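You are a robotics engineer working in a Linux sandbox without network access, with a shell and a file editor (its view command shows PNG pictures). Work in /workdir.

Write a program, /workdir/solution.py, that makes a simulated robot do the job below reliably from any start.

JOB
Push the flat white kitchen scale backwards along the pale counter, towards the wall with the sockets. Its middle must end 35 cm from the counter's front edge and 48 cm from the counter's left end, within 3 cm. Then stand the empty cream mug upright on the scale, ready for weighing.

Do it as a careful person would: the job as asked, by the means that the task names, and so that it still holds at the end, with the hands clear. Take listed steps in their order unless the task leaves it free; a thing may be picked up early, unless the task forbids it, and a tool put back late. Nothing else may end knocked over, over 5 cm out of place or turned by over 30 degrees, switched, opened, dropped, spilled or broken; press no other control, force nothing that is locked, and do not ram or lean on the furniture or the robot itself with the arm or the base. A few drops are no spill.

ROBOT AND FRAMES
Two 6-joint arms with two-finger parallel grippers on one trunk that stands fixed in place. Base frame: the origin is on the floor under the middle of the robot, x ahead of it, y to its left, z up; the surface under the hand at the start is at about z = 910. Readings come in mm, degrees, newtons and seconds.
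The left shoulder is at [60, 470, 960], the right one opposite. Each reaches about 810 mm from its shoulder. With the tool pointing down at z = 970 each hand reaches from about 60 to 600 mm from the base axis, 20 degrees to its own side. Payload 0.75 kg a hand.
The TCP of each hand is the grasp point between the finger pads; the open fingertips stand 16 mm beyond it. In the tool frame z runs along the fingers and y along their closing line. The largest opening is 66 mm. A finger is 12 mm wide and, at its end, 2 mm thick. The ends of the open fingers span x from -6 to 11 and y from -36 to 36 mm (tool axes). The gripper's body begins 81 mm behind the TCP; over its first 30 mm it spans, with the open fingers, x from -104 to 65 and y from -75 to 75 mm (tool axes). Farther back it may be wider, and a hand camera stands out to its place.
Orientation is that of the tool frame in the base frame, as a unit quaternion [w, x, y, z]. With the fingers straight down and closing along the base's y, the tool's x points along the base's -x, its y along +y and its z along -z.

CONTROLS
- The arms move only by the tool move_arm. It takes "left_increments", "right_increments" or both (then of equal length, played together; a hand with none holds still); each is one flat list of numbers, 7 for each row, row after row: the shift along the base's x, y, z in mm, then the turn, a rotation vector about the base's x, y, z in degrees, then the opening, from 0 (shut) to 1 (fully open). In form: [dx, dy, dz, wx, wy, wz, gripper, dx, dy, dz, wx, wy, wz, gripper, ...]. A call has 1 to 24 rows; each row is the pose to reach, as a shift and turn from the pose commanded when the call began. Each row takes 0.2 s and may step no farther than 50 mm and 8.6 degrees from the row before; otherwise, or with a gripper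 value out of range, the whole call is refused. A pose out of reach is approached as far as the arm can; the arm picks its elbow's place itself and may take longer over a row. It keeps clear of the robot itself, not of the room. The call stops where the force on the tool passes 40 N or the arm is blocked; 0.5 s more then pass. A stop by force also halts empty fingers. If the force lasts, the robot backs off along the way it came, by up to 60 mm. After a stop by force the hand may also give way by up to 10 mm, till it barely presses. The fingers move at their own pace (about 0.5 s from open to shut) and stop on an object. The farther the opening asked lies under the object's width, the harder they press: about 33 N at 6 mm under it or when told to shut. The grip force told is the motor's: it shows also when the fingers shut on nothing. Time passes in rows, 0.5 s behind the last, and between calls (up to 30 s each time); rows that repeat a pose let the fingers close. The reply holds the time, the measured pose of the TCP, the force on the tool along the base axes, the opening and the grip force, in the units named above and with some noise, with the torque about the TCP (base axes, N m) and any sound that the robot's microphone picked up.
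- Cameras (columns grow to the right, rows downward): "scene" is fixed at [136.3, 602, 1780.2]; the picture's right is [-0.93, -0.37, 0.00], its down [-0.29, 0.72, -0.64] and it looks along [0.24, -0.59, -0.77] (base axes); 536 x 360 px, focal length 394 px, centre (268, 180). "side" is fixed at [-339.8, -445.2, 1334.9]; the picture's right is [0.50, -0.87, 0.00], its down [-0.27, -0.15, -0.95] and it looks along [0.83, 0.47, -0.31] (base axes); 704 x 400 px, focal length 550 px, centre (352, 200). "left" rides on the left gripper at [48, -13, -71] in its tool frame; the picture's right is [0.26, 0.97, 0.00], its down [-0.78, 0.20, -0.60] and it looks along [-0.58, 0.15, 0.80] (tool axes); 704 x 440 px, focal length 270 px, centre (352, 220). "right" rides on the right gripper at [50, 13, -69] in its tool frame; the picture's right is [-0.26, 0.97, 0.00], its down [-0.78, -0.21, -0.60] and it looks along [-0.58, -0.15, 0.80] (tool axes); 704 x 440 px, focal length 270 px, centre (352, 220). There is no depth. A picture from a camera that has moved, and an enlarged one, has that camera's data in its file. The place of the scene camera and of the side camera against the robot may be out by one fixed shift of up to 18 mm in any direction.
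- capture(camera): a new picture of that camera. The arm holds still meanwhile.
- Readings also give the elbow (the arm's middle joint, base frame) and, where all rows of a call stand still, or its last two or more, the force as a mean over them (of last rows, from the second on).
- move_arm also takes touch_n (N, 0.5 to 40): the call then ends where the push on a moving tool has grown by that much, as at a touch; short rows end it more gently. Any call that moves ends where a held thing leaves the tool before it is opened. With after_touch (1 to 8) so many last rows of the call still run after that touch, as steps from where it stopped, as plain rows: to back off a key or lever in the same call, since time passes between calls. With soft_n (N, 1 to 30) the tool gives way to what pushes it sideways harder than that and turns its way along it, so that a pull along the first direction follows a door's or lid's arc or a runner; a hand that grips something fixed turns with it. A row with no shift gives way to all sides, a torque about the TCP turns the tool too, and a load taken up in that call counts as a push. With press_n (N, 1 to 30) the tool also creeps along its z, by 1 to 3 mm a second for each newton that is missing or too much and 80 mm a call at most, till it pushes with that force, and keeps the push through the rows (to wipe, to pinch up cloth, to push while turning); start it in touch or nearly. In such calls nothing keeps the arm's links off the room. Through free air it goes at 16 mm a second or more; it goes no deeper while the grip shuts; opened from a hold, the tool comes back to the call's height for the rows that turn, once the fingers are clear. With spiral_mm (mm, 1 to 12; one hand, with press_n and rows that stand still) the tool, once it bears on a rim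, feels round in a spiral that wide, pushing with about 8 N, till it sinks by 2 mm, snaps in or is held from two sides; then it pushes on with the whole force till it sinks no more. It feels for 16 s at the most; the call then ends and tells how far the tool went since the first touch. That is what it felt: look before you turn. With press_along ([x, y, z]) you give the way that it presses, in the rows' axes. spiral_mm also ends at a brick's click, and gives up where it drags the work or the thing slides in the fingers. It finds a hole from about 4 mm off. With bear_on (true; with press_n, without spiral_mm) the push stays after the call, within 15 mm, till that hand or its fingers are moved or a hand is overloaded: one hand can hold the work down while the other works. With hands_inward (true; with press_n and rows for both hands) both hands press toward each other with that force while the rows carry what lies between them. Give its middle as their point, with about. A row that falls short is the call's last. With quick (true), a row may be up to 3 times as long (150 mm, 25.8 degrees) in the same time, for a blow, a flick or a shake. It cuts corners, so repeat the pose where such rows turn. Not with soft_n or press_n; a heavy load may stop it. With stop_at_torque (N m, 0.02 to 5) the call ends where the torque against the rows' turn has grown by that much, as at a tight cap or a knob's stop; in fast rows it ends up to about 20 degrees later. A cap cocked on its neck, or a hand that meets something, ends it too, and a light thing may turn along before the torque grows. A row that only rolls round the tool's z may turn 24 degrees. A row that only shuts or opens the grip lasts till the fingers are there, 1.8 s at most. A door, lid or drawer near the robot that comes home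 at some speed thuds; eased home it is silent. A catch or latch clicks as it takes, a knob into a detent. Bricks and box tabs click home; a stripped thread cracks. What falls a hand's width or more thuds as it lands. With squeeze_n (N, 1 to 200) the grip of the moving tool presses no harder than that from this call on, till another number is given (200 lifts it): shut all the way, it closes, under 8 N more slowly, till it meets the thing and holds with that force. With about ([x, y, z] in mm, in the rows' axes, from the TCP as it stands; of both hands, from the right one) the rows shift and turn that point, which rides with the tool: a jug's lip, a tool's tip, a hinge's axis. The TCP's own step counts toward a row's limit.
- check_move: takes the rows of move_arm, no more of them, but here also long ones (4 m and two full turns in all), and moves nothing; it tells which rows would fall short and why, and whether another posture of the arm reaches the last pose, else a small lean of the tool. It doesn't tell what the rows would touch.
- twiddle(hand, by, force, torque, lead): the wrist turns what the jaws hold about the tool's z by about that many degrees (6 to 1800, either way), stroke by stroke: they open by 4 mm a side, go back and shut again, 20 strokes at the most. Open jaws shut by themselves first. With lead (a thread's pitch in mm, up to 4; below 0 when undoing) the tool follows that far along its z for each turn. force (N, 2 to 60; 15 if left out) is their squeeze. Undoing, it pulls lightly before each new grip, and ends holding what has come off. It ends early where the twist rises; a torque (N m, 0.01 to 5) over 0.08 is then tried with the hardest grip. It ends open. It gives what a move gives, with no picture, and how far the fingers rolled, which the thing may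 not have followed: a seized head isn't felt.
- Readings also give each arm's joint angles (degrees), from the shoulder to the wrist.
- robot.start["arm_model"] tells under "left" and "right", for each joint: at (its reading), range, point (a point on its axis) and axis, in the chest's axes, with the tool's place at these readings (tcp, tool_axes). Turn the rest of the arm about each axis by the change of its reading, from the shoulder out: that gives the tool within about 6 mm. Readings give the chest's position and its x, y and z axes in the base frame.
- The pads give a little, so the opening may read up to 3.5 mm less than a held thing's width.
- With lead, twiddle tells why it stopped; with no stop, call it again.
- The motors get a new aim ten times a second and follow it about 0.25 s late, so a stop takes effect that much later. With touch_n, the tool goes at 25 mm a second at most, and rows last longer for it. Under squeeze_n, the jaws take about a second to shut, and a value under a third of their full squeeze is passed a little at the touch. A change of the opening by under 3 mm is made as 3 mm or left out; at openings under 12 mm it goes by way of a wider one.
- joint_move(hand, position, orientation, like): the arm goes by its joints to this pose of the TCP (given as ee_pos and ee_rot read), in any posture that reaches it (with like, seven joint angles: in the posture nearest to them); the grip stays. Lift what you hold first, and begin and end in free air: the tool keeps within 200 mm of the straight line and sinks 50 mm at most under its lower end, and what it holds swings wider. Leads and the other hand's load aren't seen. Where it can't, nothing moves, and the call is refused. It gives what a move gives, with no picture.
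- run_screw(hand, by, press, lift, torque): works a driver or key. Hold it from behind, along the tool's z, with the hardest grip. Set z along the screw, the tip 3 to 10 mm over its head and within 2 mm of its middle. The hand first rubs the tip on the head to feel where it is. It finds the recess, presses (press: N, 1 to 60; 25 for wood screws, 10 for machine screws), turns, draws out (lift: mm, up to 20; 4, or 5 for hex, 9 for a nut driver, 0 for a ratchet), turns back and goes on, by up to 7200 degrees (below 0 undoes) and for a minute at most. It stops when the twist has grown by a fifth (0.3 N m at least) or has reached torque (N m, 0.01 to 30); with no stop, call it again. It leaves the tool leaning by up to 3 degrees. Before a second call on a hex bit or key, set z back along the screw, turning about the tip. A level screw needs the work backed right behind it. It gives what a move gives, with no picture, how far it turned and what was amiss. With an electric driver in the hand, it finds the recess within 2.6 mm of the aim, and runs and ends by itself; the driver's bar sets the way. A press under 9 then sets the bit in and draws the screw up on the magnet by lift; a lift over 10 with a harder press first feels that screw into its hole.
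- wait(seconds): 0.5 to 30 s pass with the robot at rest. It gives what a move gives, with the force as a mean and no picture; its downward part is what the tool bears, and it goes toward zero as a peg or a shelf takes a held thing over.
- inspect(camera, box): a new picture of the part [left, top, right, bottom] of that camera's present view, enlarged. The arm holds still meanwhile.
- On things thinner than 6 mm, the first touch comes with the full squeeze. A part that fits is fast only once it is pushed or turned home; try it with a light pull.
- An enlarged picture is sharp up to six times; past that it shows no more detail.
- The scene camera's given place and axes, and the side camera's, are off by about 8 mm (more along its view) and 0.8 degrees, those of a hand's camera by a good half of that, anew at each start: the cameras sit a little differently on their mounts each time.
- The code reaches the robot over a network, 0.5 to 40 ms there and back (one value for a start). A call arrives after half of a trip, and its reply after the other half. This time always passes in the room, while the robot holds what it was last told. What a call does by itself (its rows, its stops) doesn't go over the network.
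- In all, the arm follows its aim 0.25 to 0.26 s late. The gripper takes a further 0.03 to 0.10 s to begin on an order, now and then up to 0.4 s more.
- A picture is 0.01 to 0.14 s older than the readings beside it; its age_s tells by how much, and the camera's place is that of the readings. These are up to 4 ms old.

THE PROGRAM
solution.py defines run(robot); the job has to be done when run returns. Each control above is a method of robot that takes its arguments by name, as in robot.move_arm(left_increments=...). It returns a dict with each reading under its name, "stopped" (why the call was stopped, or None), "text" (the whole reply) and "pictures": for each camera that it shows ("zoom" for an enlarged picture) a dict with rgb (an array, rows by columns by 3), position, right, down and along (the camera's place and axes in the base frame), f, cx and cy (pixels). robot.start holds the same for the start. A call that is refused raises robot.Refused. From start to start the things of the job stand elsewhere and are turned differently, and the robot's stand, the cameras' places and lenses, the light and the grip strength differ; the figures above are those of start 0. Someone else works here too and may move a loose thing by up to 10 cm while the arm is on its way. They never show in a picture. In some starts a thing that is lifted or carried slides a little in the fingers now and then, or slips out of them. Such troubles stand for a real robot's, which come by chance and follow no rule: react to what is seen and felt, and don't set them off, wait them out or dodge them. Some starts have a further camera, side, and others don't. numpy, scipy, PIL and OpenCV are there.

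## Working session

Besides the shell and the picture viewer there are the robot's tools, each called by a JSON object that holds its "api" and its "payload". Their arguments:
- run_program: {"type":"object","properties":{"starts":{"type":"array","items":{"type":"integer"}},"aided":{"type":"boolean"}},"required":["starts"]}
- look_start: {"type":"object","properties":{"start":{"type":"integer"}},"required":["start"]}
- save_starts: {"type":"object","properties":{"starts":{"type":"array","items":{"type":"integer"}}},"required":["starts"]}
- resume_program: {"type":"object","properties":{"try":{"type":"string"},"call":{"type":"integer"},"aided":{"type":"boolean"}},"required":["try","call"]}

Start 0 reads:
clock: 0.0
left_ee_pos: [396.3, 469.0, 1128.1]
left_ee_rot: [-0.005, -0.001, 1.0, 0.0]
left_force: [0.4, 0.1, 0.6]
left_moment: [0.01, 0.02, 0.01]
left_width: 66.0
left_grip_force: 0.1
left_joint angles: [0.2, -2.6, 0.0, 80.0, 0.0, 103.3, 0.2]
left_elbow: [105.9, 470.0, 1261.9]
right_ee_pos: [358.1, -325.7, 1132.3]
right_ee_rot: [-0.005, -0.001, 1.0, -0.002]
right_force: [0.2, -0.3, 0.0]
right_moment: [-0.03, 0.07, -0.03]
right_width: 66.0
right_grip_force: 0.1
right_joint angles: [25.8, -3.5, 0.0, 80.2, 0.1, 104.0, 25.7]
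right_elbow: [97.0, -452.1, 1262.9]
chest position: [-0.0, 0.0, 959.8]
chest axes: [[1.0, 0.0004, 0.0], [-0.0004, 1.0, 0.0], [0.0, 0.0, 1.0]]
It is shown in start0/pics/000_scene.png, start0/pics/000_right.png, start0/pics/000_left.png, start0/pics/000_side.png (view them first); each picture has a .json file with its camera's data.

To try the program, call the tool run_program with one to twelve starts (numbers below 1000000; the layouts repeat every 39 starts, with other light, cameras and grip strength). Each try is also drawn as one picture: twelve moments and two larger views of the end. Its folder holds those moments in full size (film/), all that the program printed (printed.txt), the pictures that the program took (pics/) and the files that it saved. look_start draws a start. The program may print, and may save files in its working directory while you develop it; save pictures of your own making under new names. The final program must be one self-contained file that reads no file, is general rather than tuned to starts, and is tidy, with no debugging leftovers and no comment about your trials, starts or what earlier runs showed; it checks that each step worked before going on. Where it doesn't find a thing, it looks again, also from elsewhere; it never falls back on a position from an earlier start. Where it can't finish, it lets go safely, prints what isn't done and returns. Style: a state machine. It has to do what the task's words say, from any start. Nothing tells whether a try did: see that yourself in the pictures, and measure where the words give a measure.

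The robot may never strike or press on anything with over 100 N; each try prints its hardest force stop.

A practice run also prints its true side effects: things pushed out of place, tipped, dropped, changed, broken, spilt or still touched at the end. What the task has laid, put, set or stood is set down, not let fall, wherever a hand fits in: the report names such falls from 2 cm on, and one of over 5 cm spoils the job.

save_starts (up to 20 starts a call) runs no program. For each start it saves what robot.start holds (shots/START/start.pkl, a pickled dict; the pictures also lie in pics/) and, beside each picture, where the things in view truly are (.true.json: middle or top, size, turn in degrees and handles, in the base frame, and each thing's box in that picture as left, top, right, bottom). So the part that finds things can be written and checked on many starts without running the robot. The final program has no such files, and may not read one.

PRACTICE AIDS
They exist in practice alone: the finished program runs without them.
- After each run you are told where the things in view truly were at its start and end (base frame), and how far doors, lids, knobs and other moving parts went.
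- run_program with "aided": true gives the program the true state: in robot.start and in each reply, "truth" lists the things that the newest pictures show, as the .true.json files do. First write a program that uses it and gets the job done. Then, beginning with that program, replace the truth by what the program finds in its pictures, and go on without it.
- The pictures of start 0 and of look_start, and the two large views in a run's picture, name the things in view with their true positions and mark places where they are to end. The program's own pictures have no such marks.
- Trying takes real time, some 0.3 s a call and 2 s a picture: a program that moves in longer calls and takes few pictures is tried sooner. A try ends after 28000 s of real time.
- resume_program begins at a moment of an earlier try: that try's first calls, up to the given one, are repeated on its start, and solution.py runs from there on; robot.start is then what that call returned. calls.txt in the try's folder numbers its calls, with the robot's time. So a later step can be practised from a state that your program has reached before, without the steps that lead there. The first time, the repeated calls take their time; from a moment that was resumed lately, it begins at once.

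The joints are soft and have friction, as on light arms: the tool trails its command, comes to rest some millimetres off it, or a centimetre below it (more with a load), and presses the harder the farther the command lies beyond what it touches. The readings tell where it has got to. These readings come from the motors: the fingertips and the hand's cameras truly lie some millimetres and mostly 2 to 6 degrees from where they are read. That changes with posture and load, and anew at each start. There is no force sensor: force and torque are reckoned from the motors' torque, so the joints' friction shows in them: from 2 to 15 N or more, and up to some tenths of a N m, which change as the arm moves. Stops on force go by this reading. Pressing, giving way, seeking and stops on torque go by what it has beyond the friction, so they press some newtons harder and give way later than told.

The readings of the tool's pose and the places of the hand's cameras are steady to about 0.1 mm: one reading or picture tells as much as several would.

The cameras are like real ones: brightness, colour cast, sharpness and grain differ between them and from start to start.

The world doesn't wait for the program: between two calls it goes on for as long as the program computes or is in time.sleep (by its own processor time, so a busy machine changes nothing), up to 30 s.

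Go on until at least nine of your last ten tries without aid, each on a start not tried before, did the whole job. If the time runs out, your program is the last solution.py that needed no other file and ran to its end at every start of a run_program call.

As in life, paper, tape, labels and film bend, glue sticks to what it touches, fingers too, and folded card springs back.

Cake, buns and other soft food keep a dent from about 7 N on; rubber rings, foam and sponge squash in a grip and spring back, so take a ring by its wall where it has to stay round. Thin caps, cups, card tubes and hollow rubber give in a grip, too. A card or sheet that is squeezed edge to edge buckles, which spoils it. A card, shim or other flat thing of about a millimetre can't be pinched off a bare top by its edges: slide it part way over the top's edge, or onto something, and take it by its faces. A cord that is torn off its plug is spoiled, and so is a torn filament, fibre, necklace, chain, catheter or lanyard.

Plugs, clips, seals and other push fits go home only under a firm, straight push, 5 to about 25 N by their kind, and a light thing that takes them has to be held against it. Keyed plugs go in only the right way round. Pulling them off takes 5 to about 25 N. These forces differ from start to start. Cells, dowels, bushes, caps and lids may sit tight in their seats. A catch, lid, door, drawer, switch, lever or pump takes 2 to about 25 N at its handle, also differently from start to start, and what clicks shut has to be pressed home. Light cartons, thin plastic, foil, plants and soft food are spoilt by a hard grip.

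```bash
cd /workdir; ls -laR . | head -50; cat start0/pics/*.json; nproc; python3 -V; python3 -c "import numpy, scipy, cv2, PIL; print(numpy.__version__, scipy.__version__, cv2.__version__, PIL.__version__)"
```

```text
.:
total 16
drwxr-xr-x  4 agent agent 4096 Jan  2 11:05 .
drwxr-xr-x 22 root  root  4096 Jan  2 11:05 ..
drwxr-xr-x  2 agent agent 4096 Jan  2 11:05 pics
drwxr-xr-x  3 agent agent 4096 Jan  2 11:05 start0

./pics:
total 8
drwxr-xr-x 2 agent agent 4096 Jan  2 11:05 .
drwxr-xr-x 4 agent agent 4096 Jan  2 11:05 ..

./start0:
total 12
drwxr-xr-x 3 agent agent 4096 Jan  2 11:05 .
drwxr-xr-x 4 agent agent 4096 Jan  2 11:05 ..
drwxr-xr-x 2 agent agent 4096 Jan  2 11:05 pics

./start0/pics:
total 1504
drwxr-xr-x 2 agent agent   4096 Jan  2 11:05 .
drwxr-xr-x 3 agent agent   4096 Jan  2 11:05 ..
-rw-r--r-- 1 agent agent    195 Jan  1  1970 000_left.json
-rw-r--r-- 1 agent agent 412664 Jan  1  1970 000_left.png
-rw-r--r-- 1 agent agent    199 Jan  1  1970 000_right.json
-rw-r--r-- 1 agent agent 383664 Jan  1  1970 000_right.png
-rw-r--r-- 1 agent agent    197 Jan  1  1970 000_scene.json
-rw-r--r-- 1 agent agent 293106 Jan  1  1970 000_scene.png
-rw-r--r-- 1 agent agent    197 Jan  1  1970 000_side.json
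-rw-r--r-- 1 agent agent 418247 Jan  1  1970 000_side.png
{"position": [349.4, 456.7, 1199.5], "right": [-0.2577, 0.9662, 0.0045], "down": [0.7823, 0.2059, 0.5879], "along": [0.5672, 0.155, -0.8089], "f": 270.2, "cx": 352.0, "cy": 220.0, "age_s": 0.089}{"position": [308.1, -311.6, 1201.1], "right": [0.2542, 0.9671, -0.0058], "down": [0.7827, -0.2022, 0.5887], "along": [0.5682, -0.1542, -0.8083], "f": 270.2, "cx": 352.0, "cy": 220.0, "age_s": 0.063}{"position": [136.3, 602.0, 1780.2], "right": [-0.9289, -0.3704, 0.0], "down": [-0.2858, 0.7169, -0.6359], "along": [0.2355, -0.5907, -0.7717], "f": 394.2, "cx": 268.0, "cy": 180.0, "age_s": 0.084}{"position": [-339.8, -445.2, 1334.9], "right": [0.4955, -0.8686, 0.0], "down": [-0.2683, -0.153, -0.9511], "along": [0.8261, 0.4713, -0.3088], "f": 549.5, "cx": 352.0, "cy": 200.0, "age_s": 0.081}2
Python 3.13.15
2.3.5 1.16.1 4.12.0 12.3.0
```

View /workdir/start0/pics/000_scene.png

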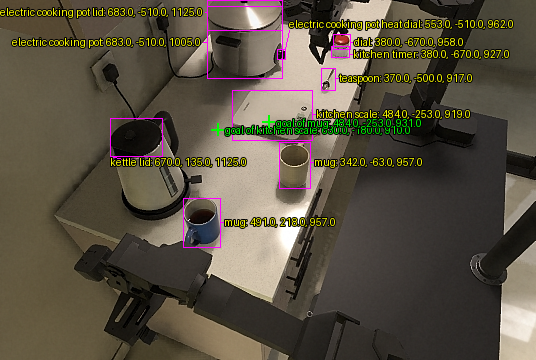

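View /workdir/start0/pics/000_right.png

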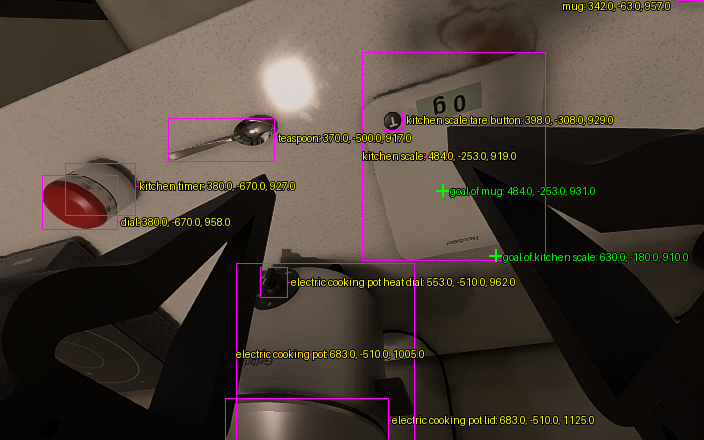

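View /workdir/start0/pics/000_left.png

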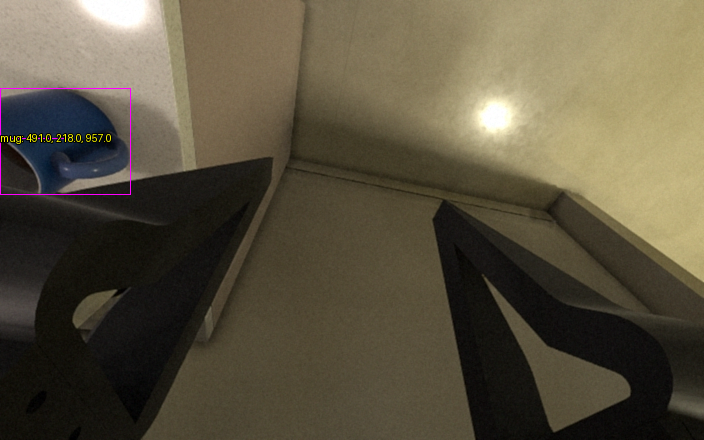

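View /workdir/start0/pics/000_side.png

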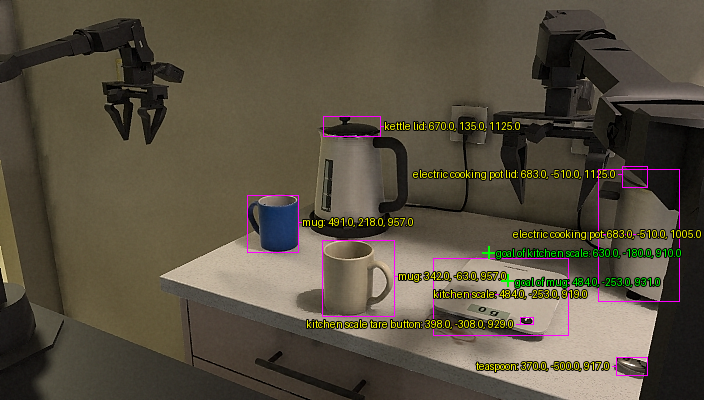

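{"api": "save_starts", "payload": {"starts": [0,1,2,3,4,5,6,7,8,9,10,11,12,13,14,15,16,17,18,19]}}

```text
shots/0: start.pkl, pics/000_scene.true.json, pics/000_right.true.json, pics/000_left.true.json, pics/000_side.true.json
shots/1: start.pkl, pics/000_scene.true.json, pics/000_right.true.json, pics/000_left.true.json, pics/000_side.true.json
shots/2: start.pkl, pics/000_scene.true.json, pics/000_right.true.json, pics/000_left.true.json, pics/000_side.true.json
shots/3: start.pkl, pics/000_scene.true.json, pics/000_right.true.json, pics/000_left.true.json, pics/000_side.true.json
shots/4: start.pkl, pics/000_scene.true.json, pics/000_right.true.json, pics/000_left.true.json, pics/000_side.true.json
shots/5: start.pkl, pics/000_scene.true.json, pics/000_right.true.json, pics/000_left.true.json, pics/000_side.true.json
shots/6: start.pkl, pics/000_scene.true.json, pics/000_right.true.json, pics/000_left.true.json, pics/000_side.true.json
shots/7: start.pkl, pics/000_scene.true.json, pics/000_right.true.json, pics/000_left.true.json, pics/000_side.true.json
shots/8: start.pkl, pics/000_scene.true.json, pics/000_right.true.json, pics/000_left.true.json, pics/000_side.true.json
shots/9: start.pkl, pics/000_scene.true.json, pics/000_right.true.json, pics/000_left.true.json, pics/000_side.true.json
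shots/10: start.pkl, pics/000_scene.true.json, pics/000_right.true.json, pics/000_left.true.json, pics/000_side.true.json
shots/11: start.pkl, pics/000_scene.true.json, pics/000_right.true.json, pics/000_left.true.json, pics/000_side.true.json
shots/12: start.pkl, pics/000_scene.true.json, pics/000_right.true.json, pics/000_left.true.json, pics/000_side.true.json
shots/13: start.pkl, pics/000_scene.true.json, pics/000_right.true.json, pics/000_left.true.json, pics/000_side.true.json
shots/14: start.pkl, pics/000_scene.true.json, pics/000_right.true.json, pics/000_left.true.json, pics/000_side.true.json
shots/15: start.pkl, pics/000_scene.true.json, pics/000_right.true.json, pics/000_left.true.json, pics/000_side.true.json
shots/16: start.pkl, pics/000_scene.true.json, pics/000_right.true.json, pics/000_left.true.json, pics/000_side.true.json
shots/17: start.pkl, pics/000_scene.true.json, pics/000_right.true.json, pics/000_left.true.json, pics/000_side.true.json
shots/18: start.pkl, pics/000_scene.true.json, pics/000_right.true.json, pics/000_left.true.json, pics/000_side.true.json
shots/19: start.pkl, pics/000_scene.true.json, pics/000_right.true.json, pics/000_left.true.json, pics/000_side.true.json
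```

```bash
cd /workdir; ls -R shots/0; cat shots/0/pics/000_scene.true.json; python3 -c "
import pickle
s=pickle.load(open('shots/0/start.pkl','rb'))
for k,v in s.items():
    if k!='pictures': print(k, repr(v))
for k,v in s['pictures'].items(): print(k, {a:(b if a!='rgb' else b.shape) for a,b in v.items()})
"
```

```text
shots/0:
pics
start.pkl

shots/0/pics:
000_left.json
000_left.png
000_left.true.json
000_right.json
000_right.png
000_right.true.json
000_scene.json
000_scene.png
000_scene.true.json
000_side.json
000_side.png
000_side.true.json
{"time_s": 0.0, "things": [{"name": "kitchen scale", "centre": [484.0, -253.0, 919.0], "size": [170.0, 220.0, 18.0], "yaw": -90.0, "tilt": 0, "foot_top_z": [910.0, 928.0], "box": [232, 90, 312, 140]}, {"name": "tea counter worktop", "top": [579.0, -450.0, 910.0], "size": [1492.0, 596.0], "yaw": -90.0}, {"name": "mug", "centre": [342.0, -63.0, 957.0], "size": [116.0, 78.0, 95.0], "yaw": -89.0, "tilt": 0, "foot_top_z": [910.0, 1005.0], "handles": [[343.0, -116.0, 965.0]], "box": [279, 142, 310, 188]}, {"name": "kitchen scale tare button", "centre": [398.0, -308.0, 929.0], "handles": [[398.0, -308.0, 931.0]], "moves": "slides", "axis": [0.0, 0.0, -1.0], "now": -0.0, "shut_open": [0.0, 2.0]}, {"name": "teaspoon", "centre": [370.0, -500.0, 917.0], "size": [140.0, 29.0, 14.0], "yaw": 90.0, "tilt": 0, "foot_top_z": [910.0, 924.0], "handles": [[370.0, -519.0, 917.0]], "box": [321, 68, 335, 90]}, {"name": "electric cooking pot heat dial", "centre": [553.0, -510.0, 962.0], "handles": [[555.0, -510.0, 962.0]], "moves": "turns", "axis": [-1.0, 0.0, 0.0], "pivot": [563.0, -510.0, 962.0], "now": 210.0, "shut_open": [210.0, 0.0], "box": [277, 49, 285, 59]}, {"name": "mug", "centre": [491.0, 218.0, 957.0], "size": [116.0, 78.0, 95.0], "yaw":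 90.0, "tilt": 0, "foot_top_z": [910.0, 1005.0], "handles": [[491.0, 272.0, 965.0]], "box": [183, 198, 220, 247]}, {"name": "electric cooking pot lid", "centre": [683.0, -510.0, 1125.0], "size": [240.0, 236.0, 63.0], "yaw": -90.0, "tilt": 0, "foot_top_z": [1093.0, 1156.0], "handles": [[683.0, -510.0, 1148.0]], "box": [207, 0, 282, 30]}, {"name": "dial", "centre": [380.0, -670.0, 958.0], "moves": "turns", "axis": [0.0, 0.0, -1.0], "pivot": [380.0, -670.0, 949.0], "now": 0.0, "shut_open": [0.0, 355.0], "box": [333, 34, 350, 49]}, {"name": "kitchen timer", "centre": [380.0, -670.0, 927.0], "size": [62.0, 62.0, 34.0], "yaw": -90.0, "tilt": 0, "foot_top_z": [910.0, 944.0], "box": [331, 46, 349, 57]}, {"name": "electric cooking pot", "centre": [683.0, -510.0, 1005.0], "size": [300.0, 236.0, 190.0], "yaw": -90.0, "tilt": 0, "foot_top_z": [910.0, 1100.0], "handles": [[683.0, -650.0, 1062.0], [683.0, -370.0, 1062.0]], "box": [207, 6, 282, 78]}, {"name": "kettle lid", "centre": [670.0, 135.0, 1125.0], "handles": [[670.0, 151.0, 1148.0]], "moves": "turns", "axis": [1.0, 0.0, 0.0], "pivot": [670.0, 77.0, 1125.0], "now": -0.0, "shut_open": [0.0, 82.0], "box": [110, 118, 162, 156]}]}stopped None
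text 'clock: 0.0\nleft_ee_pos: [396.3, 469.0, 1128.1]\nleft_ee_rot: [-0.005, -0.001, 1.0, 0.0]\nleft_force: [0.4, 0.1, 0.6]\nleft_moment: [0.01, 0.02, 0.01]\nleft_width: 66.0\nleft_grip_force: 0.1\nleft_joint angles: [0.2, -2.6, 0.0, 80.0, 0.0, 103.3, 0.2]\nleft_elbow: [105.9, 470.0, 1261.9]\nright_ee_pos: [358.1, -325.7, 1132.3]\nright_ee_rot: [-0.005, -0.001, 1.0, -0.002]\nright_force: [0.2, -0.3, 0.0]\nright_moment: [-0.03, 0.07, -0.03]\nright_width: 66.0\nright_grip_force: 0.1\nright_joint angles: [25.8, -3.5, 0.0, 80.2, 0.1, 104.0, 25.7]\nright_elbow: [97.0, -452.1, 1262.9]\nchest position: [-0.0, 0.0, 959.8]\nchest axes: [[1.0, 0.0004, 0.0], [-0.0004, 1.0, 0.0], [0.0, 0.0, 1.0]]'
clock 0.0
left_ee_pos [396.3, 469.0, 1128.1]
left_ee_rot [-0.005, -0.001, 1.0, 0.0]
left_force [0.4, 0.1, 0.6]
left_moment [0.01, 0.02, 0.01]
left_width 66.0
left_grip_force 0.1
left_joint angles [0.2, -2.6, 0.0, 80.0, 0.0, 103.3, 0.2]
left_elbow [105.9, 470.0, 1261.9]
right_ee_pos [358.1, -325.7, 1132.3]
right_ee_rot [-0.005, -0.001, 1.0, -0.002]
right_force [0.2, -0.3, 0.0]
right_moment [-0.03, 0.07, -0.03]
right_width 66.0
right_grip_force 0.1
right_joint angles [25.8, -3.5, 0.0, 80.2, 0.1, 104.0, 25.7]
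right_elbow [97.0, -452.1, 1262.9]
chest position [-0.0, 0.0, 959.8]
chest axes [[1.0, 0.0004, 0.0], [-0.0004, 1.0, 0.0], [0.0, 0.0, 1.0]]
arm_model {'left': {'at': [0.17, -2.58, 0.0, 79.97, -0.03, 103.26, 0.16], 'range': [[-175.0, 175.0], [-104.0, 70.0], [0.0, 0.0], [2.0, 178.0], [-175.0, 175.0], [-105.0, 126.0], [-175.0, 175.0]], 'point': [[60.0, 470.0, -48.1], [60.0, 470.0, 0.0], [60.0, 470.0, 0.0], [106.0, 469.9, 302.4], [301.2, 469.3, 346.0], [398.8, 469.0, 367.8], [397.6, 469.0, 263.1]], 'axis': [[0.0, 0.0, -1.0], [0.003, 1.0, 0.0], [0.0, 0.0, 0.0], [0.003, 1.0, 0.0], [-0.9759, 0.003, -0.2182], [0.0029, 1.0, 0.0005], [0.0114, -0.0005, 0.9999]], 'slides': [False, False, False, False, False, False, False], 'tcp': [396.6, 469.1, 168.1], 'tool_axes': [[-0.9999, -0.0006, 0.0106], [-0.0006, 1.0, 0.0006], [-0.0106, 0.0005, -0.9999]]}, 'right': {'at': [25.8, -3.48, 0.0, 80.17, 0.07, 103.96, 25.71], 'range': [[-175.0, 175.0], [-104.0, 70.0], [0.0, 0.0], [2.0, 178.0], [-175.0, 175.0], [-105.0, 126.0], [-175.0, 175.0]], 'point': [[60.0, -470.0, -48.0], [60.0, -470.0, 0.0], [60.0, -470.0, 0.0], [97.1, -452.1, 303.1], [272.4, -367.4, 349.1], [360.0, -325.0, 372.1], [358.9, -325.4, 267.4]], 'axis': [[0.0, 0.0, 1.0], [-0.4352, 0.9004, 0.0], [0.0, 0.0, 0.0], [-0.4352, 0.9004, 0.0], [0.8762, 0.4235, 0.2302], [-0.4354, 0.9002, 0.0012], [-0.0107, -0.0039, -0.9999]], 'slides': [False, False, False, False, False, False, False], 'tcp': [357.9, -325.8, 172.4], 'tool_axes': [[-1.0, -0.0009, 0.0099], [-0.001, 1.0, -0.0038], [-0.0099, -0.0039, -0.9999]]}}
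scene {'position': array([ 136.3,  602. , 1780.2]), 'right': array([-0.9289, -0.3704,  0.    ]), 'down': array([-0.2858,  0.7169, -0.6359]), 'along': array([ 0.2355, -0.5907, -0.7717]), 'f': 394.2, 'cx': 268.0, 'cy': 180.0, 'age_s': 0.084, 'rgb': (360, 536, 3)}
right {'position': array([ 308.1, -311.6, 1201.1]), 'right': array([ 0.2542,  0.9671, -0.0058]), 'down': array([ 0.7827, -0.2022,  0.5887]), 'along': array([ 0.5682, -0.1542, -0.8083]), 'f': 270.2, 'cx': 352.0, 'cy': 220.0, 'age_s': 0.063, 'rgb': (440, 704, 3)}
left {'position': array([ 349.4,  456.7, 1199.5]), 'right': array([-0.2577,  0.9662,  0.0045]), 'down': array([0.7823, 0.2059, 0.5879]), 'along': array([ 0.5672,  0.155 , -0.8089]), 'f': 270.2, 'cx': 352.0, 'cy': 220.0, 'age_s': 0.089, 'rgb': (440, 704, 3)}
side {'position': array([-339.8, -445.2, 1334.9]), 'right': array([ 0.4955, -0.8686,  0.    ]), 'down': array([-0.2683, -0.153 , -0.9511]), 'along': array([ 0.8261,  0.4713, -0.3088]), 'f': 549.5, 'cx': 352.0, 'cy': 200.0, 'age_s': 0.081, 'rgb': (400, 704, 3)}
```

```bash
cd /workdir; cat > summ.py <<'E'
import json,pickle,sys,glob,os
for i in sorted(int(x) for x in os.listdir('shots')):
    s=pickle.load(open(f'shots/{i}/start.pkl','rb'))
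    th={}
    for f in glob.glob(f'shots/{i}/pics/*.true.json'):
        for t in json.load(open(f))['things']:
            th[(t['name'],tuple(t.get('centre',t.get('top'))))]=t
    print('==',i,list(s['pictures']),'L',s['left_ee_pos'],'R',s['right_ee_pos'],'chest',s['chest position'], s['chest axes'][0], 'scene',s['pictures']['scene']['position'],s['pictures']['scene']['f'])
    for (n,c),t in sorted(th.items()):
        if 'size' in t or 'kettle' in n: print('   ',n,c,t.get('size'),t.get('yaw'),t.get('handles') if n=='mug' else '')
E
python3 summ.py
```

```text
== 0 ['scene', 'right', 'left', 'side'] L [396.3, 469.0, 1128.1] R [358.1, -325.7, 1132.3] chest [-0.0, 0.0, 959.8] [1.0, 0.0004, 0.0] scene [ 136.3  602.  1780.2] 394.2
    electric cooking pot (683.0, -510.0, 1005.0) [300.0, 236.0, 190.0] -90.0 
    electric cooking pot lid (683.0, -510.0, 1125.0) [240.0, 236.0, 63.0] -90.0 
    kettle lid (670.0, 135.0, 1125.0) None None 
    kitchen scale (484.0, -253.0, 919.0) [170.0, 220.0, 18.0] -90.0 
    kitchen timer (380.0, -670.0, 927.0) [62.0, 62.0, 34.0] -90.0 
    mug (342.0, -63.0, 957.0) [116.0, 78.0, 95.0] -89.0 [[343.0, -116.0, 965.0]]
    mug (491.0, 218.0, 957.0) [116.0, 78.0, 95.0] 90.0 [[491.0, 272.0, 965.0]]
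    tea counter worktop (579.0, -450.0, 910.0) [1492.0, 596.0] -90.0 
    teaspoon (370.0, -500.0, 917.0) [140.0, 29.0, 14.0] 90.0 
== 1 ['scene', 'right', 'left', 'side'] L [264.6, 120.3, 1135.2] R [310.5, -170.2, 1103.7] chest [-0.2, 0.1, 959.8] [1.0, 0.0, 0.0] scene [ 616.3  502.9 1551.6] 494.5
    kettle (670.0, 157.0, 1024.0) [219.0, 156.0, 196.0] -90.0 
    kettle lid (671.0, 185.0, 1125.0) None None 
    kettle switch (573.0, 133.0, 948.0) None None 
    kitchen scale (443.0, -26.0, 919.0) [170.0, 220.0, 18.0] -90.0 
    mug (397.0, 129.0, 957.0) [116.0, 78.0, 95.0] -165.0 [[345.0, 115.0, 965.0]]
    mug (500.0, 268.0, 957.0) [116.0, 78.0, 95.0] 90.0 [[500.0, 322.0, 965.0]]
    tea counter worktop (579.0, -400.0, 910.0) [1492.0, 596.0] -90.0 
    teaspoon (370.0, -450.0, 917.0) [140.0, 29.0, 14.0] 90.0 
== 2 ['scene', 'right', 'left', 'side'] L [271.6, 102.7, 1103.5] R [267.9, -112.4, 1103.4] chest [-0.1, -0.1, 960.0] [1.0, 0.0, 0.0] scene [ 395.1 -419.9 1660.4] 494.5
    kettle (670.0, 157.0, 1024.0) [219.0, 156.0, 196.0] -90.0 
    kettle base (670.0, 188.0, 921.0) [179.0, 179.0, 23.0] -90.0 
    kettle lid (671.0, 185.0, 1125.0) None None 
    kettle switch (573.0, 133.0, 948.0) None None 
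    kitchen scale (416.0, -60.0, 919.0) [170.0, 220.0, 18.0] -90.0 
    mug (431.0, 131.0, 957.0) [116.0, 78.0, 95.0] -21.0 [[481.0, 112.0, 965.0]]
    mug (481.0, 268.0, 957.0) [116.0, 78.0, 95.0] 90.0 [[481.0, 322.0, 965.0]]
    tea counter worktop (579.0, -400.0, 910.0) [1492.0, 596.0] -90.0 
    teaspoon (370.0, -450.0, 917.0) [140.0, 29.0, 14.0] 90.0 
== 3 ['scene', 'right', 'left', 'side'] L [396.4, 470.4, 1099.8] R [391.3, -345.8, 1104.3] chest [0.2, 0.0, 960.0] [1.0, 0.0, 0.0] scene [ 494.9  611.7 1690.5] 494.5
    electric cooking pot (683.0, -460.0, 1005.0) [300.0, 236.0, 190.0] -90.0 
    electric cooking pot lid (683.0, -460.0, 1125.0) [240.0, 236.0, 63.0] -90.0 
    kettle (670.0, 157.0, 1024.0) [219.0, 156.0, 196.0] -90.0 
    kettle base (670.0, 188.0, 921.0) [179.0, 179.0, 23.0] -90.0 
    kettle lid (671.0, 185.0, 1125.0) None None 
    kettle switch (573.0, 133.0, 948.0) None None 
    kitchen scale (398.0, -190.0, 919.0) [170.0, 220.0, 18.0] -90.0 
    kitchen timer (380.0, -620.0, 927.0) [62.0, 62.0, 34.0] -90.0 
    mug (320.0, 24.0, 957.0) [116.0, 78.0, 95.0] -24.0 [[369.0, 2.0, 965.0]]
    mug (430.0, 233.0, 957.0) [116.0, 78.0, 95.0] 90.0 [[430.0, 287.0, 965.0]]
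    tea counter worktop (579.0, -400.0, 910.0) [1492.0, 596.0] -90.0 
    teaspoon (370.0, -450.0, 917.0) [140.0, 29.0, 14.0] 90.0 
== 4 ['scene', 'right', 'left', 'side'] L [283.9, 62.8, 1102.8] R [339.8, -244.1, 1104.3] chest [0.0, -0.0, 960.0] [1.0, 0.0, 0.0] scene [ 176.5  569.2 1517. ] 494.5
    electric cooking pot (683.0, -460.0, 1005.0) [300.0, 236.0, 190.0] -90.0 
    electric cooking pot lid (683.0, -460.0, 1125.0) [240.0, 236.0, 63.0] -90.0 
    kettle (670.0, 157.0, 1024.0) [219.0, 156.0, 196.0] -90.0 
    kettle base (670.0, 188.0, 921.0) [179.0, 179.0, 23.0] -90.0 
    kettle lid (671.0, 185.0, 1125.0) None None 
    kettle switch (573.0, 133.0, 948.0) None None 
    kitchen scale (462.0, -140.0, 919.0) [170.0, 220.0, 18.0] -90.0 
    kitchen timer (380.0, -620.0, 927.0) [62.0, 62.0, 34.0] -90.0 
    mug (343.0, 129.0, 957.0) [116.0, 78.0, 95.0] -138.0 [[303.0, 93.0, 965.0]]
    mug (383.0, 268.0, 957.0) [116.0, 78.0, 95.0] 90.0 [[383.0, 322.0, 965.0]]
    tea counter worktop (579.0, -400.0, 910.0) [1492.0, 596.0] -90.0 
    teaspoon (370.0, -450.0, 917.0) [140.0, 29.0, 14.0] 90.0 
== 5 ['scene', 'right', 'left', 'side'] L [286.9, 47.0, 1102.0] R [296.3, -194.3, 1104.6] chest [-0.0, -0.1, 960.1] [1.0, 0.0, 0.0] scene [ 297.7  746.7 1838. ] 494.5
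    kettle (670.0, 157.0, 1024.0) [219.0, 156.0, 196.0] -90.0 
    kettle base (670.0, 188.0, 921.0) [179.0, 179.0, 23.0] -90.0 
    kettle lid (671.0, 185.0, 1125.0) None None 
    kettle switch (573.0, 133.0, 948.0) None None 
    kitchen scale (370.0, -165.0, 919.0) [170.0, 220.0, 18.0] -90.0 
    mug (343.0, 63.0, 957.0) [116.0, 78.0, 95.0] 7.0 [[396.0, 69.0, 965.0]]
    mug (430.0, 185.0, 957.0) [116.0, 78.0, 95.0] 90.0 [[430.0, 239.0, 965.0]]
    tea counter worktop (579.0, -400.0, 910.0) [1492.0, 596.0] -90.0 
    teaspoon (370.0, -450.0, 917.0) [140.0, 29.0, 14.0] 90.0 
== 6 ['scene', 'right', 'left', 'side'] L [396.6, 470.7, 1102.5] R [313.4, -278.2, 1105.1] chest [-0.1, -0.1, 960.0] [1.0, 0.0, 0.0] scene [-182.8 -205.5 1698.6] 494.5
    electric cooking pot (683.0, -460.0, 1005.0) [300.0, 236.0, 190.0] -90.0 
    electric cooking pot lid (683.0, -460.0, 1125.0) [240.0, 236.0, 63.0] -90.0 
    kettle (670.0, 157.0, 1024.0) [219.0, 156.0, 196.0] -90.0 
    kettle base (670.0, 188.0, 921.0) [179.0, 179.0, 23.0] -90.0 
    kettle lid (671.0, 185.0, 1125.0) None None 
    kettle switch (573.0, 133.0, 948.0) None None 
    kitchen scale (451.0, -201.0, 919.0) [170.0, 220.0, 18.0] -90.0 
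    kitchen timer (380.0, -620.0, 927.0) [62.0, 62.0, 34.0] -90.0 
    mug (350.0, -38.0, 957.0) [116.0, 78.0, 95.0] -8.0 [[403.0, -46.0, 965.0]]
    mug (430.0, 154.0, 957.0) [116.0, 78.0, 95.0] 90.0 [[430.0, 208.0, 965.0]]
    tea counter worktop (579.0, -400.0, 910.0) [1492.0, 596.0] -90.0 
    teaspoon (370.0, -450.0, 917.0) [140.0, 29.0, 14.0] 90.0 
== 7 ['scene', 'right', 'left', 'side'] L [396.9, 470.8, 1125.3] R [374.6, -370.3, 1129.9] chest [0.1, 0.1, 959.9] [1.0, 0.0, 0.0] scene [-224.5 -295.  1603.2] 490.4
    electric cooking pot (683.0, -460.0, 1005.0) [300.0, 236.0, 190.0] -90.0 
    electric cooking pot lid (683.0, -460.0, 1125.0) [240.0, 236.0, 63.0] -90.0 
    kettle (670.0, 157.0, 1024.0) [219.0, 156.0, 196.0] -90.0 
    kettle base (670.0, 188.0, 921.0) [179.0, 179.0, 23.0] -90.0 
    kettle lid (671.0, 185.0, 1125.0) None None 
    kettle switch (573.0, 133.0, 948.0) None None 
    kitchen scale (425.0, -230.0, 919.0) [170.0, 220.0, 18.0] -90.0 
    kitchen timer (380.0, -620.0, 927.0) [62.0, 62.0, 34.0] -90.0 
    mug (337.0, 61.0, 957.0) [116.0, 78.0, 95.0] -69.0 [[357.0, 11.0, 965.0]]
    mug (356.0, 268.0, 957.0) [116.0, 78.0, 95.0] 90.0 [[356.0, 322.0, 965.0]]
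    tea counter worktop (579.0, -400.0, 910.0) [1492.0, 596.0] -90.0 
    teaspoon (370.0, -450.0, 917.0) [140.0, 29.0, 14.0] 90.0 
== 8 ['scene', 'right', 'left', 'side'] L [280.8, 72.8, 1103.5] R [263.7, -121.1, 1103.1] chest [0.1, 0.1, 960.0] [1.0, 0.0, 0.0] scene [ 291.8  584.7 1551.3] 494.5
    kettle (670.0, 157.0, 1024.0) [219.0, 156.0, 196.0] -90.0 
    kettle base (670.0, 188.0, 921.0) [179.0, 179.0, 23.0] -90.0 
    kettle lid (671.0, 185.0, 1125.0) None None 
    kettle switch (573.0, 133.0, 948.0) None None 
    kitchen scale (370.0, -79.0, 919.0) [170.0, 220.0, 18.0] -90.0 
    mug (430.0, 296.0, 957.0) [116.0, 78.0, 95.0] 90.0 [[430.0, 350.0, 965.0]]
    mug (474.0, 132.0, 957.0) [116.0, 78.0, 95.0] 148.0 [[429.0, 160.0, 965.0]]
    tea counter worktop (579.0, -400.0, 910.0) [1492.0, 596.0] -90.0 
    teaspoon (370.0, -450.0, 917.0) [140.0, 29.0, 14.0] 90.0 
== 9 ['scene', 'right', 'left', 'side'] L [287.7, 42.7, 1102.4] R [357.5, -367.1, 1134.0] chest [0.1, 0.0, 960.2] [1.0, 0.0004, 0.0] scene [ 277.1  521.2 1448.9] 494.5
    electric cooking pot (683.0, -510.0, 1005.0) [300.0, 236.0, 190.0] -90.0 
    electric cooking pot lid (683.0, -510.0, 1125.0) [240.0, 236.0, 63.0] -90.0 
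    kettle (670.0, 107.0, 1024.0) [219.0, 156.0, 196.0] -90.0 
    kettle base (670.0, 138.0, 921.0) [179.0, 179.0, 23.0] -90.0 
    kettle lid (670.0, 135.0, 1125.0) None None 
    kettle switch (573.0, 83.0, 948.0) None None 
    kitchen scale (408.0, -232.0, 919.0) [170.0, 220.0, 18.0] -90.0 
    kitchen timer (380.0, -670.0, 927.0) [62.0, 62.0, 34.0] -90.0 
    mug (369.0, 218.0, 957.0) [116.0, 78.0, 95.0] 90.0 [[369.0, 272.0, 965.0]]
    mug (431.0, 40.0, 957.0) [116.0, 78.0, 95.0] 31.0 [[477.0, 68.0, 965.0]]
    tea counter worktop (579.0, -450.0, 910.0) [1492.0, 596.0] -90.0 
    teaspoon (370.0, -500.0, 917.0) [140.0, 29.0, 14.0] 90.0 
== 10 ['scene', 'right', 'left', 'side'] L [280.7, 73.3, 1103.1] R [310.5, -171.3, 1103.6] chest [-0.1, -0.0, 960.0] [1.0, 0.0, 0.0] scene [ 377.2 -441.5 1663.1] 484.6
    kettle (670.0, 157.0, 1024.0) [219.0, 156.0, 196.0] -90.0 
    kettle base (670.0, 188.0, 921.0) [179.0, 179.0, 23.0] -90.0 
    kettle lid (671.0, 185.0, 1125.0) None None 
    kettle switch (573.0, 133.0, 948.0) None None 
    kitchen scale (392.0, -124.0, 919.0) [170.0, 220.0, 18.0] -90.0 
    mug (375.0, 268.0, 957.0) [116.0, 78.0, 95.0] 90.0 [[375.0, 322.0, 965.0]]
    mug (444.0, 104.0, 957.0) [116.0, 78.0, 95.0] -121.0 [[417.0, 57.0, 965.0]]
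    tea counter worktop (579.0, -400.0, 910.0) [1492.0, 596.0] -90.0 
    teaspoon (370.0, -450.0, 917.0) [140.0, 29.0, 14.0] 90.0 
== 11 ['scene', 'right', 'left', 'side'] L [283.6, 63.0, 1102.8] R [300.1, -188.6, 1142.2] chest [-0.2, 0.1, 960.0] [1.0, 0.0004, 0.0] scene [ 722.4  476.7 1489.5] 494.5
    kettle (670.0, 157.0, 1024.0) [219.0, 156.0, 196.0] -90.0 
    kettle base (670.0, 188.0, 921.0) [179.0, 179.0, 23.0] -90.0 
    kettle lid (670.0, 185.0, 1125.0) None None 
    kettle switch (573.0, 133.0, 948.0) None None 
    kitchen scale (467.0, -107.0, 919.0) [170.0, 220.0, 18.0] -90.0 
    mug (320.0, 87.0, 957.0) [116.0, 78.0, 95.0] 166.0 [[268.0, 100.0, 965.0]]
    mug (509.0, 268.0, 957.0) [116.0, 78.0, 95.0] 90.0 [[509.0, 322.0, 965.0]]
    tea counter worktop (579.0, -400.0, 910.0) [1492.0, 596.0] -90.0 
    teaspoon (370.0, -450.0, 917.0) [140.0, 29.0, 14.0] 90.0 
== 12 ['scene', 'right', 'left', 'side'] L [299.8, 470.4, 1147.9] R [291.0, -333.7, 1151.3] chest [-0.1, -0.0, 960.1] [1.0, 0.0004, 0.0] scene [ 443.6  663.  1706.7] 494.5
    electric cooking pot lid (683.0, -510.0, 1125.0) [240.0, 236.0, 63.0] -90.0 
    kitchen scale (363.0, -270.0, 919.0) [170.0, 220.0, 18.0] -90.0 
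    kitchen timer (380.0, -670.0, 927.0) [62.0, 62.0, 34.0] -90.0 
    mug (336.0, -46.0, 957.0) [116.0, 78.0, 95.0] -163.0 [[285.0, -62.0, 965.0]]
    mug (382.0, 218.0, 957.0) [116.0, 78.0, 95.0] 90.0 [[382.0, 272.0, 965.0]]
    tea counter worktop (579.0, -450.0, 910.0) [1492.0, 596.0] -90.0 
    teaspoon (370.0, -500.0, 917.0) [140.0, 29.0, 14.0] 90.0 
== 13 ['scene', 'right', 'left', 'side'] L [275.4, 90.3, 1104.0] R [309.0, -173.6, 1104.3] chest [0.0, 0.0, 960.0] [1.0, 0.0, 0.0] scene [ 479.3  410.8 1638.3] 494.5
    kettle (670.0, 157.0, 1024.0) [219.0, 156.0, 196.0] -90.0 
    kettle base (670.0, 188.0, 921.0) [179.0, 179.0, 23.0] -90.0 
    kettle lid (671.0, 185.0, 1125.0) None None 
    kettle switch (573.0, 133.0, 948.0) None None 
    kitchen scale (439.0, -67.0, 919.0) [170.0, 220.0, 18.0] -90.0 
    mug (438.0, 90.0, 957.0) [116.0, 78.0, 95.0] -165.0 [[386.0, 76.0, 965.0]]
    mug (521.0, 268.0, 957.0) [116.0, 78.0, 95.0] 90.0 [[521.0, 322.0, 965.0]]
    tea counter worktop (579.0, -400.0, 910.0) [1492.0, 596.0] -90.0 
    teaspoon (370.0, -450.0, 917.0) [140.0, 29.0, 14.0] 90.0 
== 14 ['scene', 'right', 'left', 'side'] L [295.9, 195.8, 1104.0] R [279.4, -77.3, 1103.4] chest [0.1, 0.1, 960.0] [1.0, 0.0, 0.0] scene [ 367.6  652.  1513.8] 494.5
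    electric cooking pot lid (683.0, -260.0, 1125.0) [240.0, 236.0, 63.0] -90.0 
    kettle (670.0, 357.0, 1024.0) [219.0, 156.0, 196.0] -90.0 
    kettle lid (671.0, 385.0, 1125.0) None None 
    kettle switch (573.0, 333.0, 948.0) None None 
    kitchen scale (366.0, 29.0, 919.0) [170.0, 220.0, 18.0] -90.0 
    kitchen timer (380.0, -420.0, 927.0) [62.0, 62.0, 34.0] -90.0 
    mug (343.0, 203.0, 957.0) [116.0, 78.0, 95.0] -180.0 [[289.0, 203.0, 965.0]]
    mug (430.0, 370.0, 957.0) [116.0, 78.0, 95.0] 90.0 [[430.0, 424.0, 965.0]]
    tea counter worktop (579.0, -200.0, 910.0) [1492.0, 596.0] -90.0 
    teaspoon (370.0, -250.0, 917.0) [140.0, 29.0, 14.0] 90.0 
== 15 ['scene', 'right', 'left', 'side'] L [396.3, 469.1, 1100.6] R [386.9, -343.2, 1104.6] chest [-0.1, -0.0, 960.0] [1.0, 0.0, 0.0] scene [ 657.9  760.2 1553.7] 494.5
    electric cooking pot (683.0, -510.0, 1005.0) [300.0, 236.0, 190.0] -90.0 
    electric cooking pot lid (683.0, -510.0, 1125.0) [240.0, 236.0, 63.0] -90.0 
    kettle lid (671.0, 135.0, 1125.0) None None 
    kitchen scale (422.0, -290.0, 919.0) [170.0, 220.0, 18.0] -90.0 
    kitchen timer (380.0, -670.0, 927.0) [62.0, 62.0, 34.0] -90.0 
    mug (389.0, 14.0, 957.0) [116.0, 78.0, 95.0] -33.0 [[434.0, -14.0, 965.0]]
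    mug (394.0, 218.0, 957.0) [116.0, 78.0, 95.0] 90.0 [[394.0, 272.0, 965.0]]
    tea counter worktop (579.0, -450.0, 910.0) [1492.0, 596.0] -90.0 
    teaspoon (370.0, -500.0, 917.0) [140.0, 29.0, 14.0] 90.0 
== 16 ['scene', 'right', 'left', 'side'] L [299.9, 469.7, 1145.7] R [281.6, -310.4, 1148.7] chest [-0.1, -0.1, 960.0] [1.0, 0.0004, 0.0] scene [ 347.  -956.5 1732. ] 494.5
    kitchen scale (419.0, -239.0, 919.0) [170.0, 220.0, 18.0] -90.0 
    kitchen timer (380.0, -670.0, 927.0) [62.0, 62.0, 34.0] -90.0 
    mug (391.0, -59.0, 957.0) [116.0, 78.0, 95.0] 149.0 [[345.0, -32.0, 965.0]]
    tea counter worktop (579.0, -450.0, 910.0) [1492.0, 596.0] -90.0 
    teaspoon (370.0, -500.0, 917.0) [140.0, 29.0, 14.0] 90.0 
== 17 ['scene', 'right', 'left', 'side'] L [319.2, 270.7, 1104.8] R [281.0, -71.5, 1103.2] chest [-0.2, 0.0, 959.9] [1.0, 0.0, 0.0] scene [ 309.   775.5 1505.7] 494.5
    electric cooking pot lid (683.0, -260.0, 1125.0) [240.0, 236.0, 63.0] -90.0 
    kettle (670.0, 357.0, 1024.0) [219.0, 156.0, 196.0] -90.0 
    kettle base (670.0, 388.0, 921.0) [179.0, 179.0, 23.0] -90.0 
    kettle lid (671.0, 385.0, 1125.0) None None 
    kettle switch (573.0, 333.0, 948.0) None None 
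    kitchen scale (559.0, 47.0, 919.0) [170.0, 220.0, 18.0] -90.0 
    kitchen timer (380.0, -420.0, 927.0) [62.0, 62.0, 34.0] -90.0 
    mug (318.0, 221.0, 957.0) [116.0, 78.0, 95.0] -30.0 [[365.0, 194.0, 965.0]]
    mug (478.0, 468.0, 957.0) [116.0, 78.0, 95.0] 90.0 [[478.0, 522.0, 965.0]]
    tea counter worktop (579.0, -200.0, 910.0) [1492.0, 596.0] -90.0 
    teaspoon (370.0, -250.0, 917.0) [140.0, 29.0, 14.0] 90.0 
== 18 ['scene', 'right', 'left', 'side'] L [288.7, 33.5, 1103.1] R [282.0, -214.6, 1128.6] chest [-0.1, 0.0, 960.0] [1.0, 0.0, 0.0] scene [ 299.9  562.6 1994.3] 494.5
    kettle (670.0, 157.0, 1024.0) [219.0, 156.0, 196.0] -90.0 
    kettle lid (671.0, 185.0, 1125.0) None None 
    kettle switch (573.0, 133.0, 948.0) None None 
    kitchen scale (370.0, -198.0, 919.0) [170.0, 220.0, 18.0] -90.0 
    mug (316.0, 41.0, 957.0) [116.0, 78.0, 95.0] 69.0 [[335.0, 91.0, 965.0]]
    mug (430.0, 156.0, 957.0) [116.0, 78.0, 95.0] 90.0 [[430.0, 210.0, 965.0]]
    tea counter worktop (579.0, -400.0, 910.0) [1492.0, 596.0] -90.0 
    teaspoon (370.0, -450.0, 917.0) [140.0, 29.0, 14.0] 90.0 
== 19 ['scene', 'right', 'left', 'side'] L [299.8, 470.4, 1141.5] R [339.0, -362.2, 1144.4] chest [0.0, 0.0, 959.8] [1.0, 0.0004, 0.0] scene [ 474.2  612.1 1776. ] 494.5
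    electric cooking pot (683.0, -510.0, 1005.0) [300.0, 236.0, 190.0] -90.0 
    electric cooking pot lid (683.0, -510.0, 1125.0) [240.0, 236.0, 63.0] -90.0 
    kitchen scale (417.0, -313.0, 919.0) [170.0, 220.0, 18.0] -90.0 
    kitchen timer (380.0, -670.0, 927.0) [62.0, 62.0, 34.0] -90.0 
    mug (359.0, -10.0, 957.0) [116.0, 78.0, 95.0] 12.0 [[411.0, 1.0, 965.0]]
    mug (430.0, 140.0, 957.0) [116.0, 78.0, 95.0] 90.0 [[430.0, 194.0, 965.0]]
    tea counter worktop (579.0, -450.0, 910.0) [1492.0, 596.0] -90.0 
    teaspoon (370.0, -500.0, 917.0) [140.0, 29.0, 14.0] 90.0 
```

```bash
cd /workdir; mkdir -p v; cat > mont.py <<'E'
import pickle,sys,numpy as np,cv2
cam=sys.argv[1]; ids=[int(x) for x in sys.argv[3:]]
ims=[]
for i in ids:
    s=pickle.load(open(f'shots/{i}/start.pkl','rb'))
    if cam not in s['pictures']: continue
    im=s['pictures'][cam]['rgb'][...,::-1].copy()
    cv2.putText(im,str(i),(5,20),0,0.7,(0,255,255),2)
    ims.append(im)
h=max(i.shape[0] for i in ims);w=max(i.shape[1] for i in ims)
ims=[cv2.copyMakeBorder(i,0,h-i.shape[0],0,w-i.shape[1],0) for i in ims]
n=3
while len(ims)%n: ims.append(ims[0]*0)
cv2.imwrite(sys.argv[2],np.vstack([np.hstack(ims[k:k+n]) for k in range(0,len(ims),n)]))
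E
python3 mont.py scene v/a.png 0 1 2 3 4 5 6 7 8; python3 mont.py scene v/b.png 9 10 11 12 13 14 15 16 17; python3 mont.py right v/c.png 0 1 2 3 4 5 6 7 8
```

```text
(no output)
```

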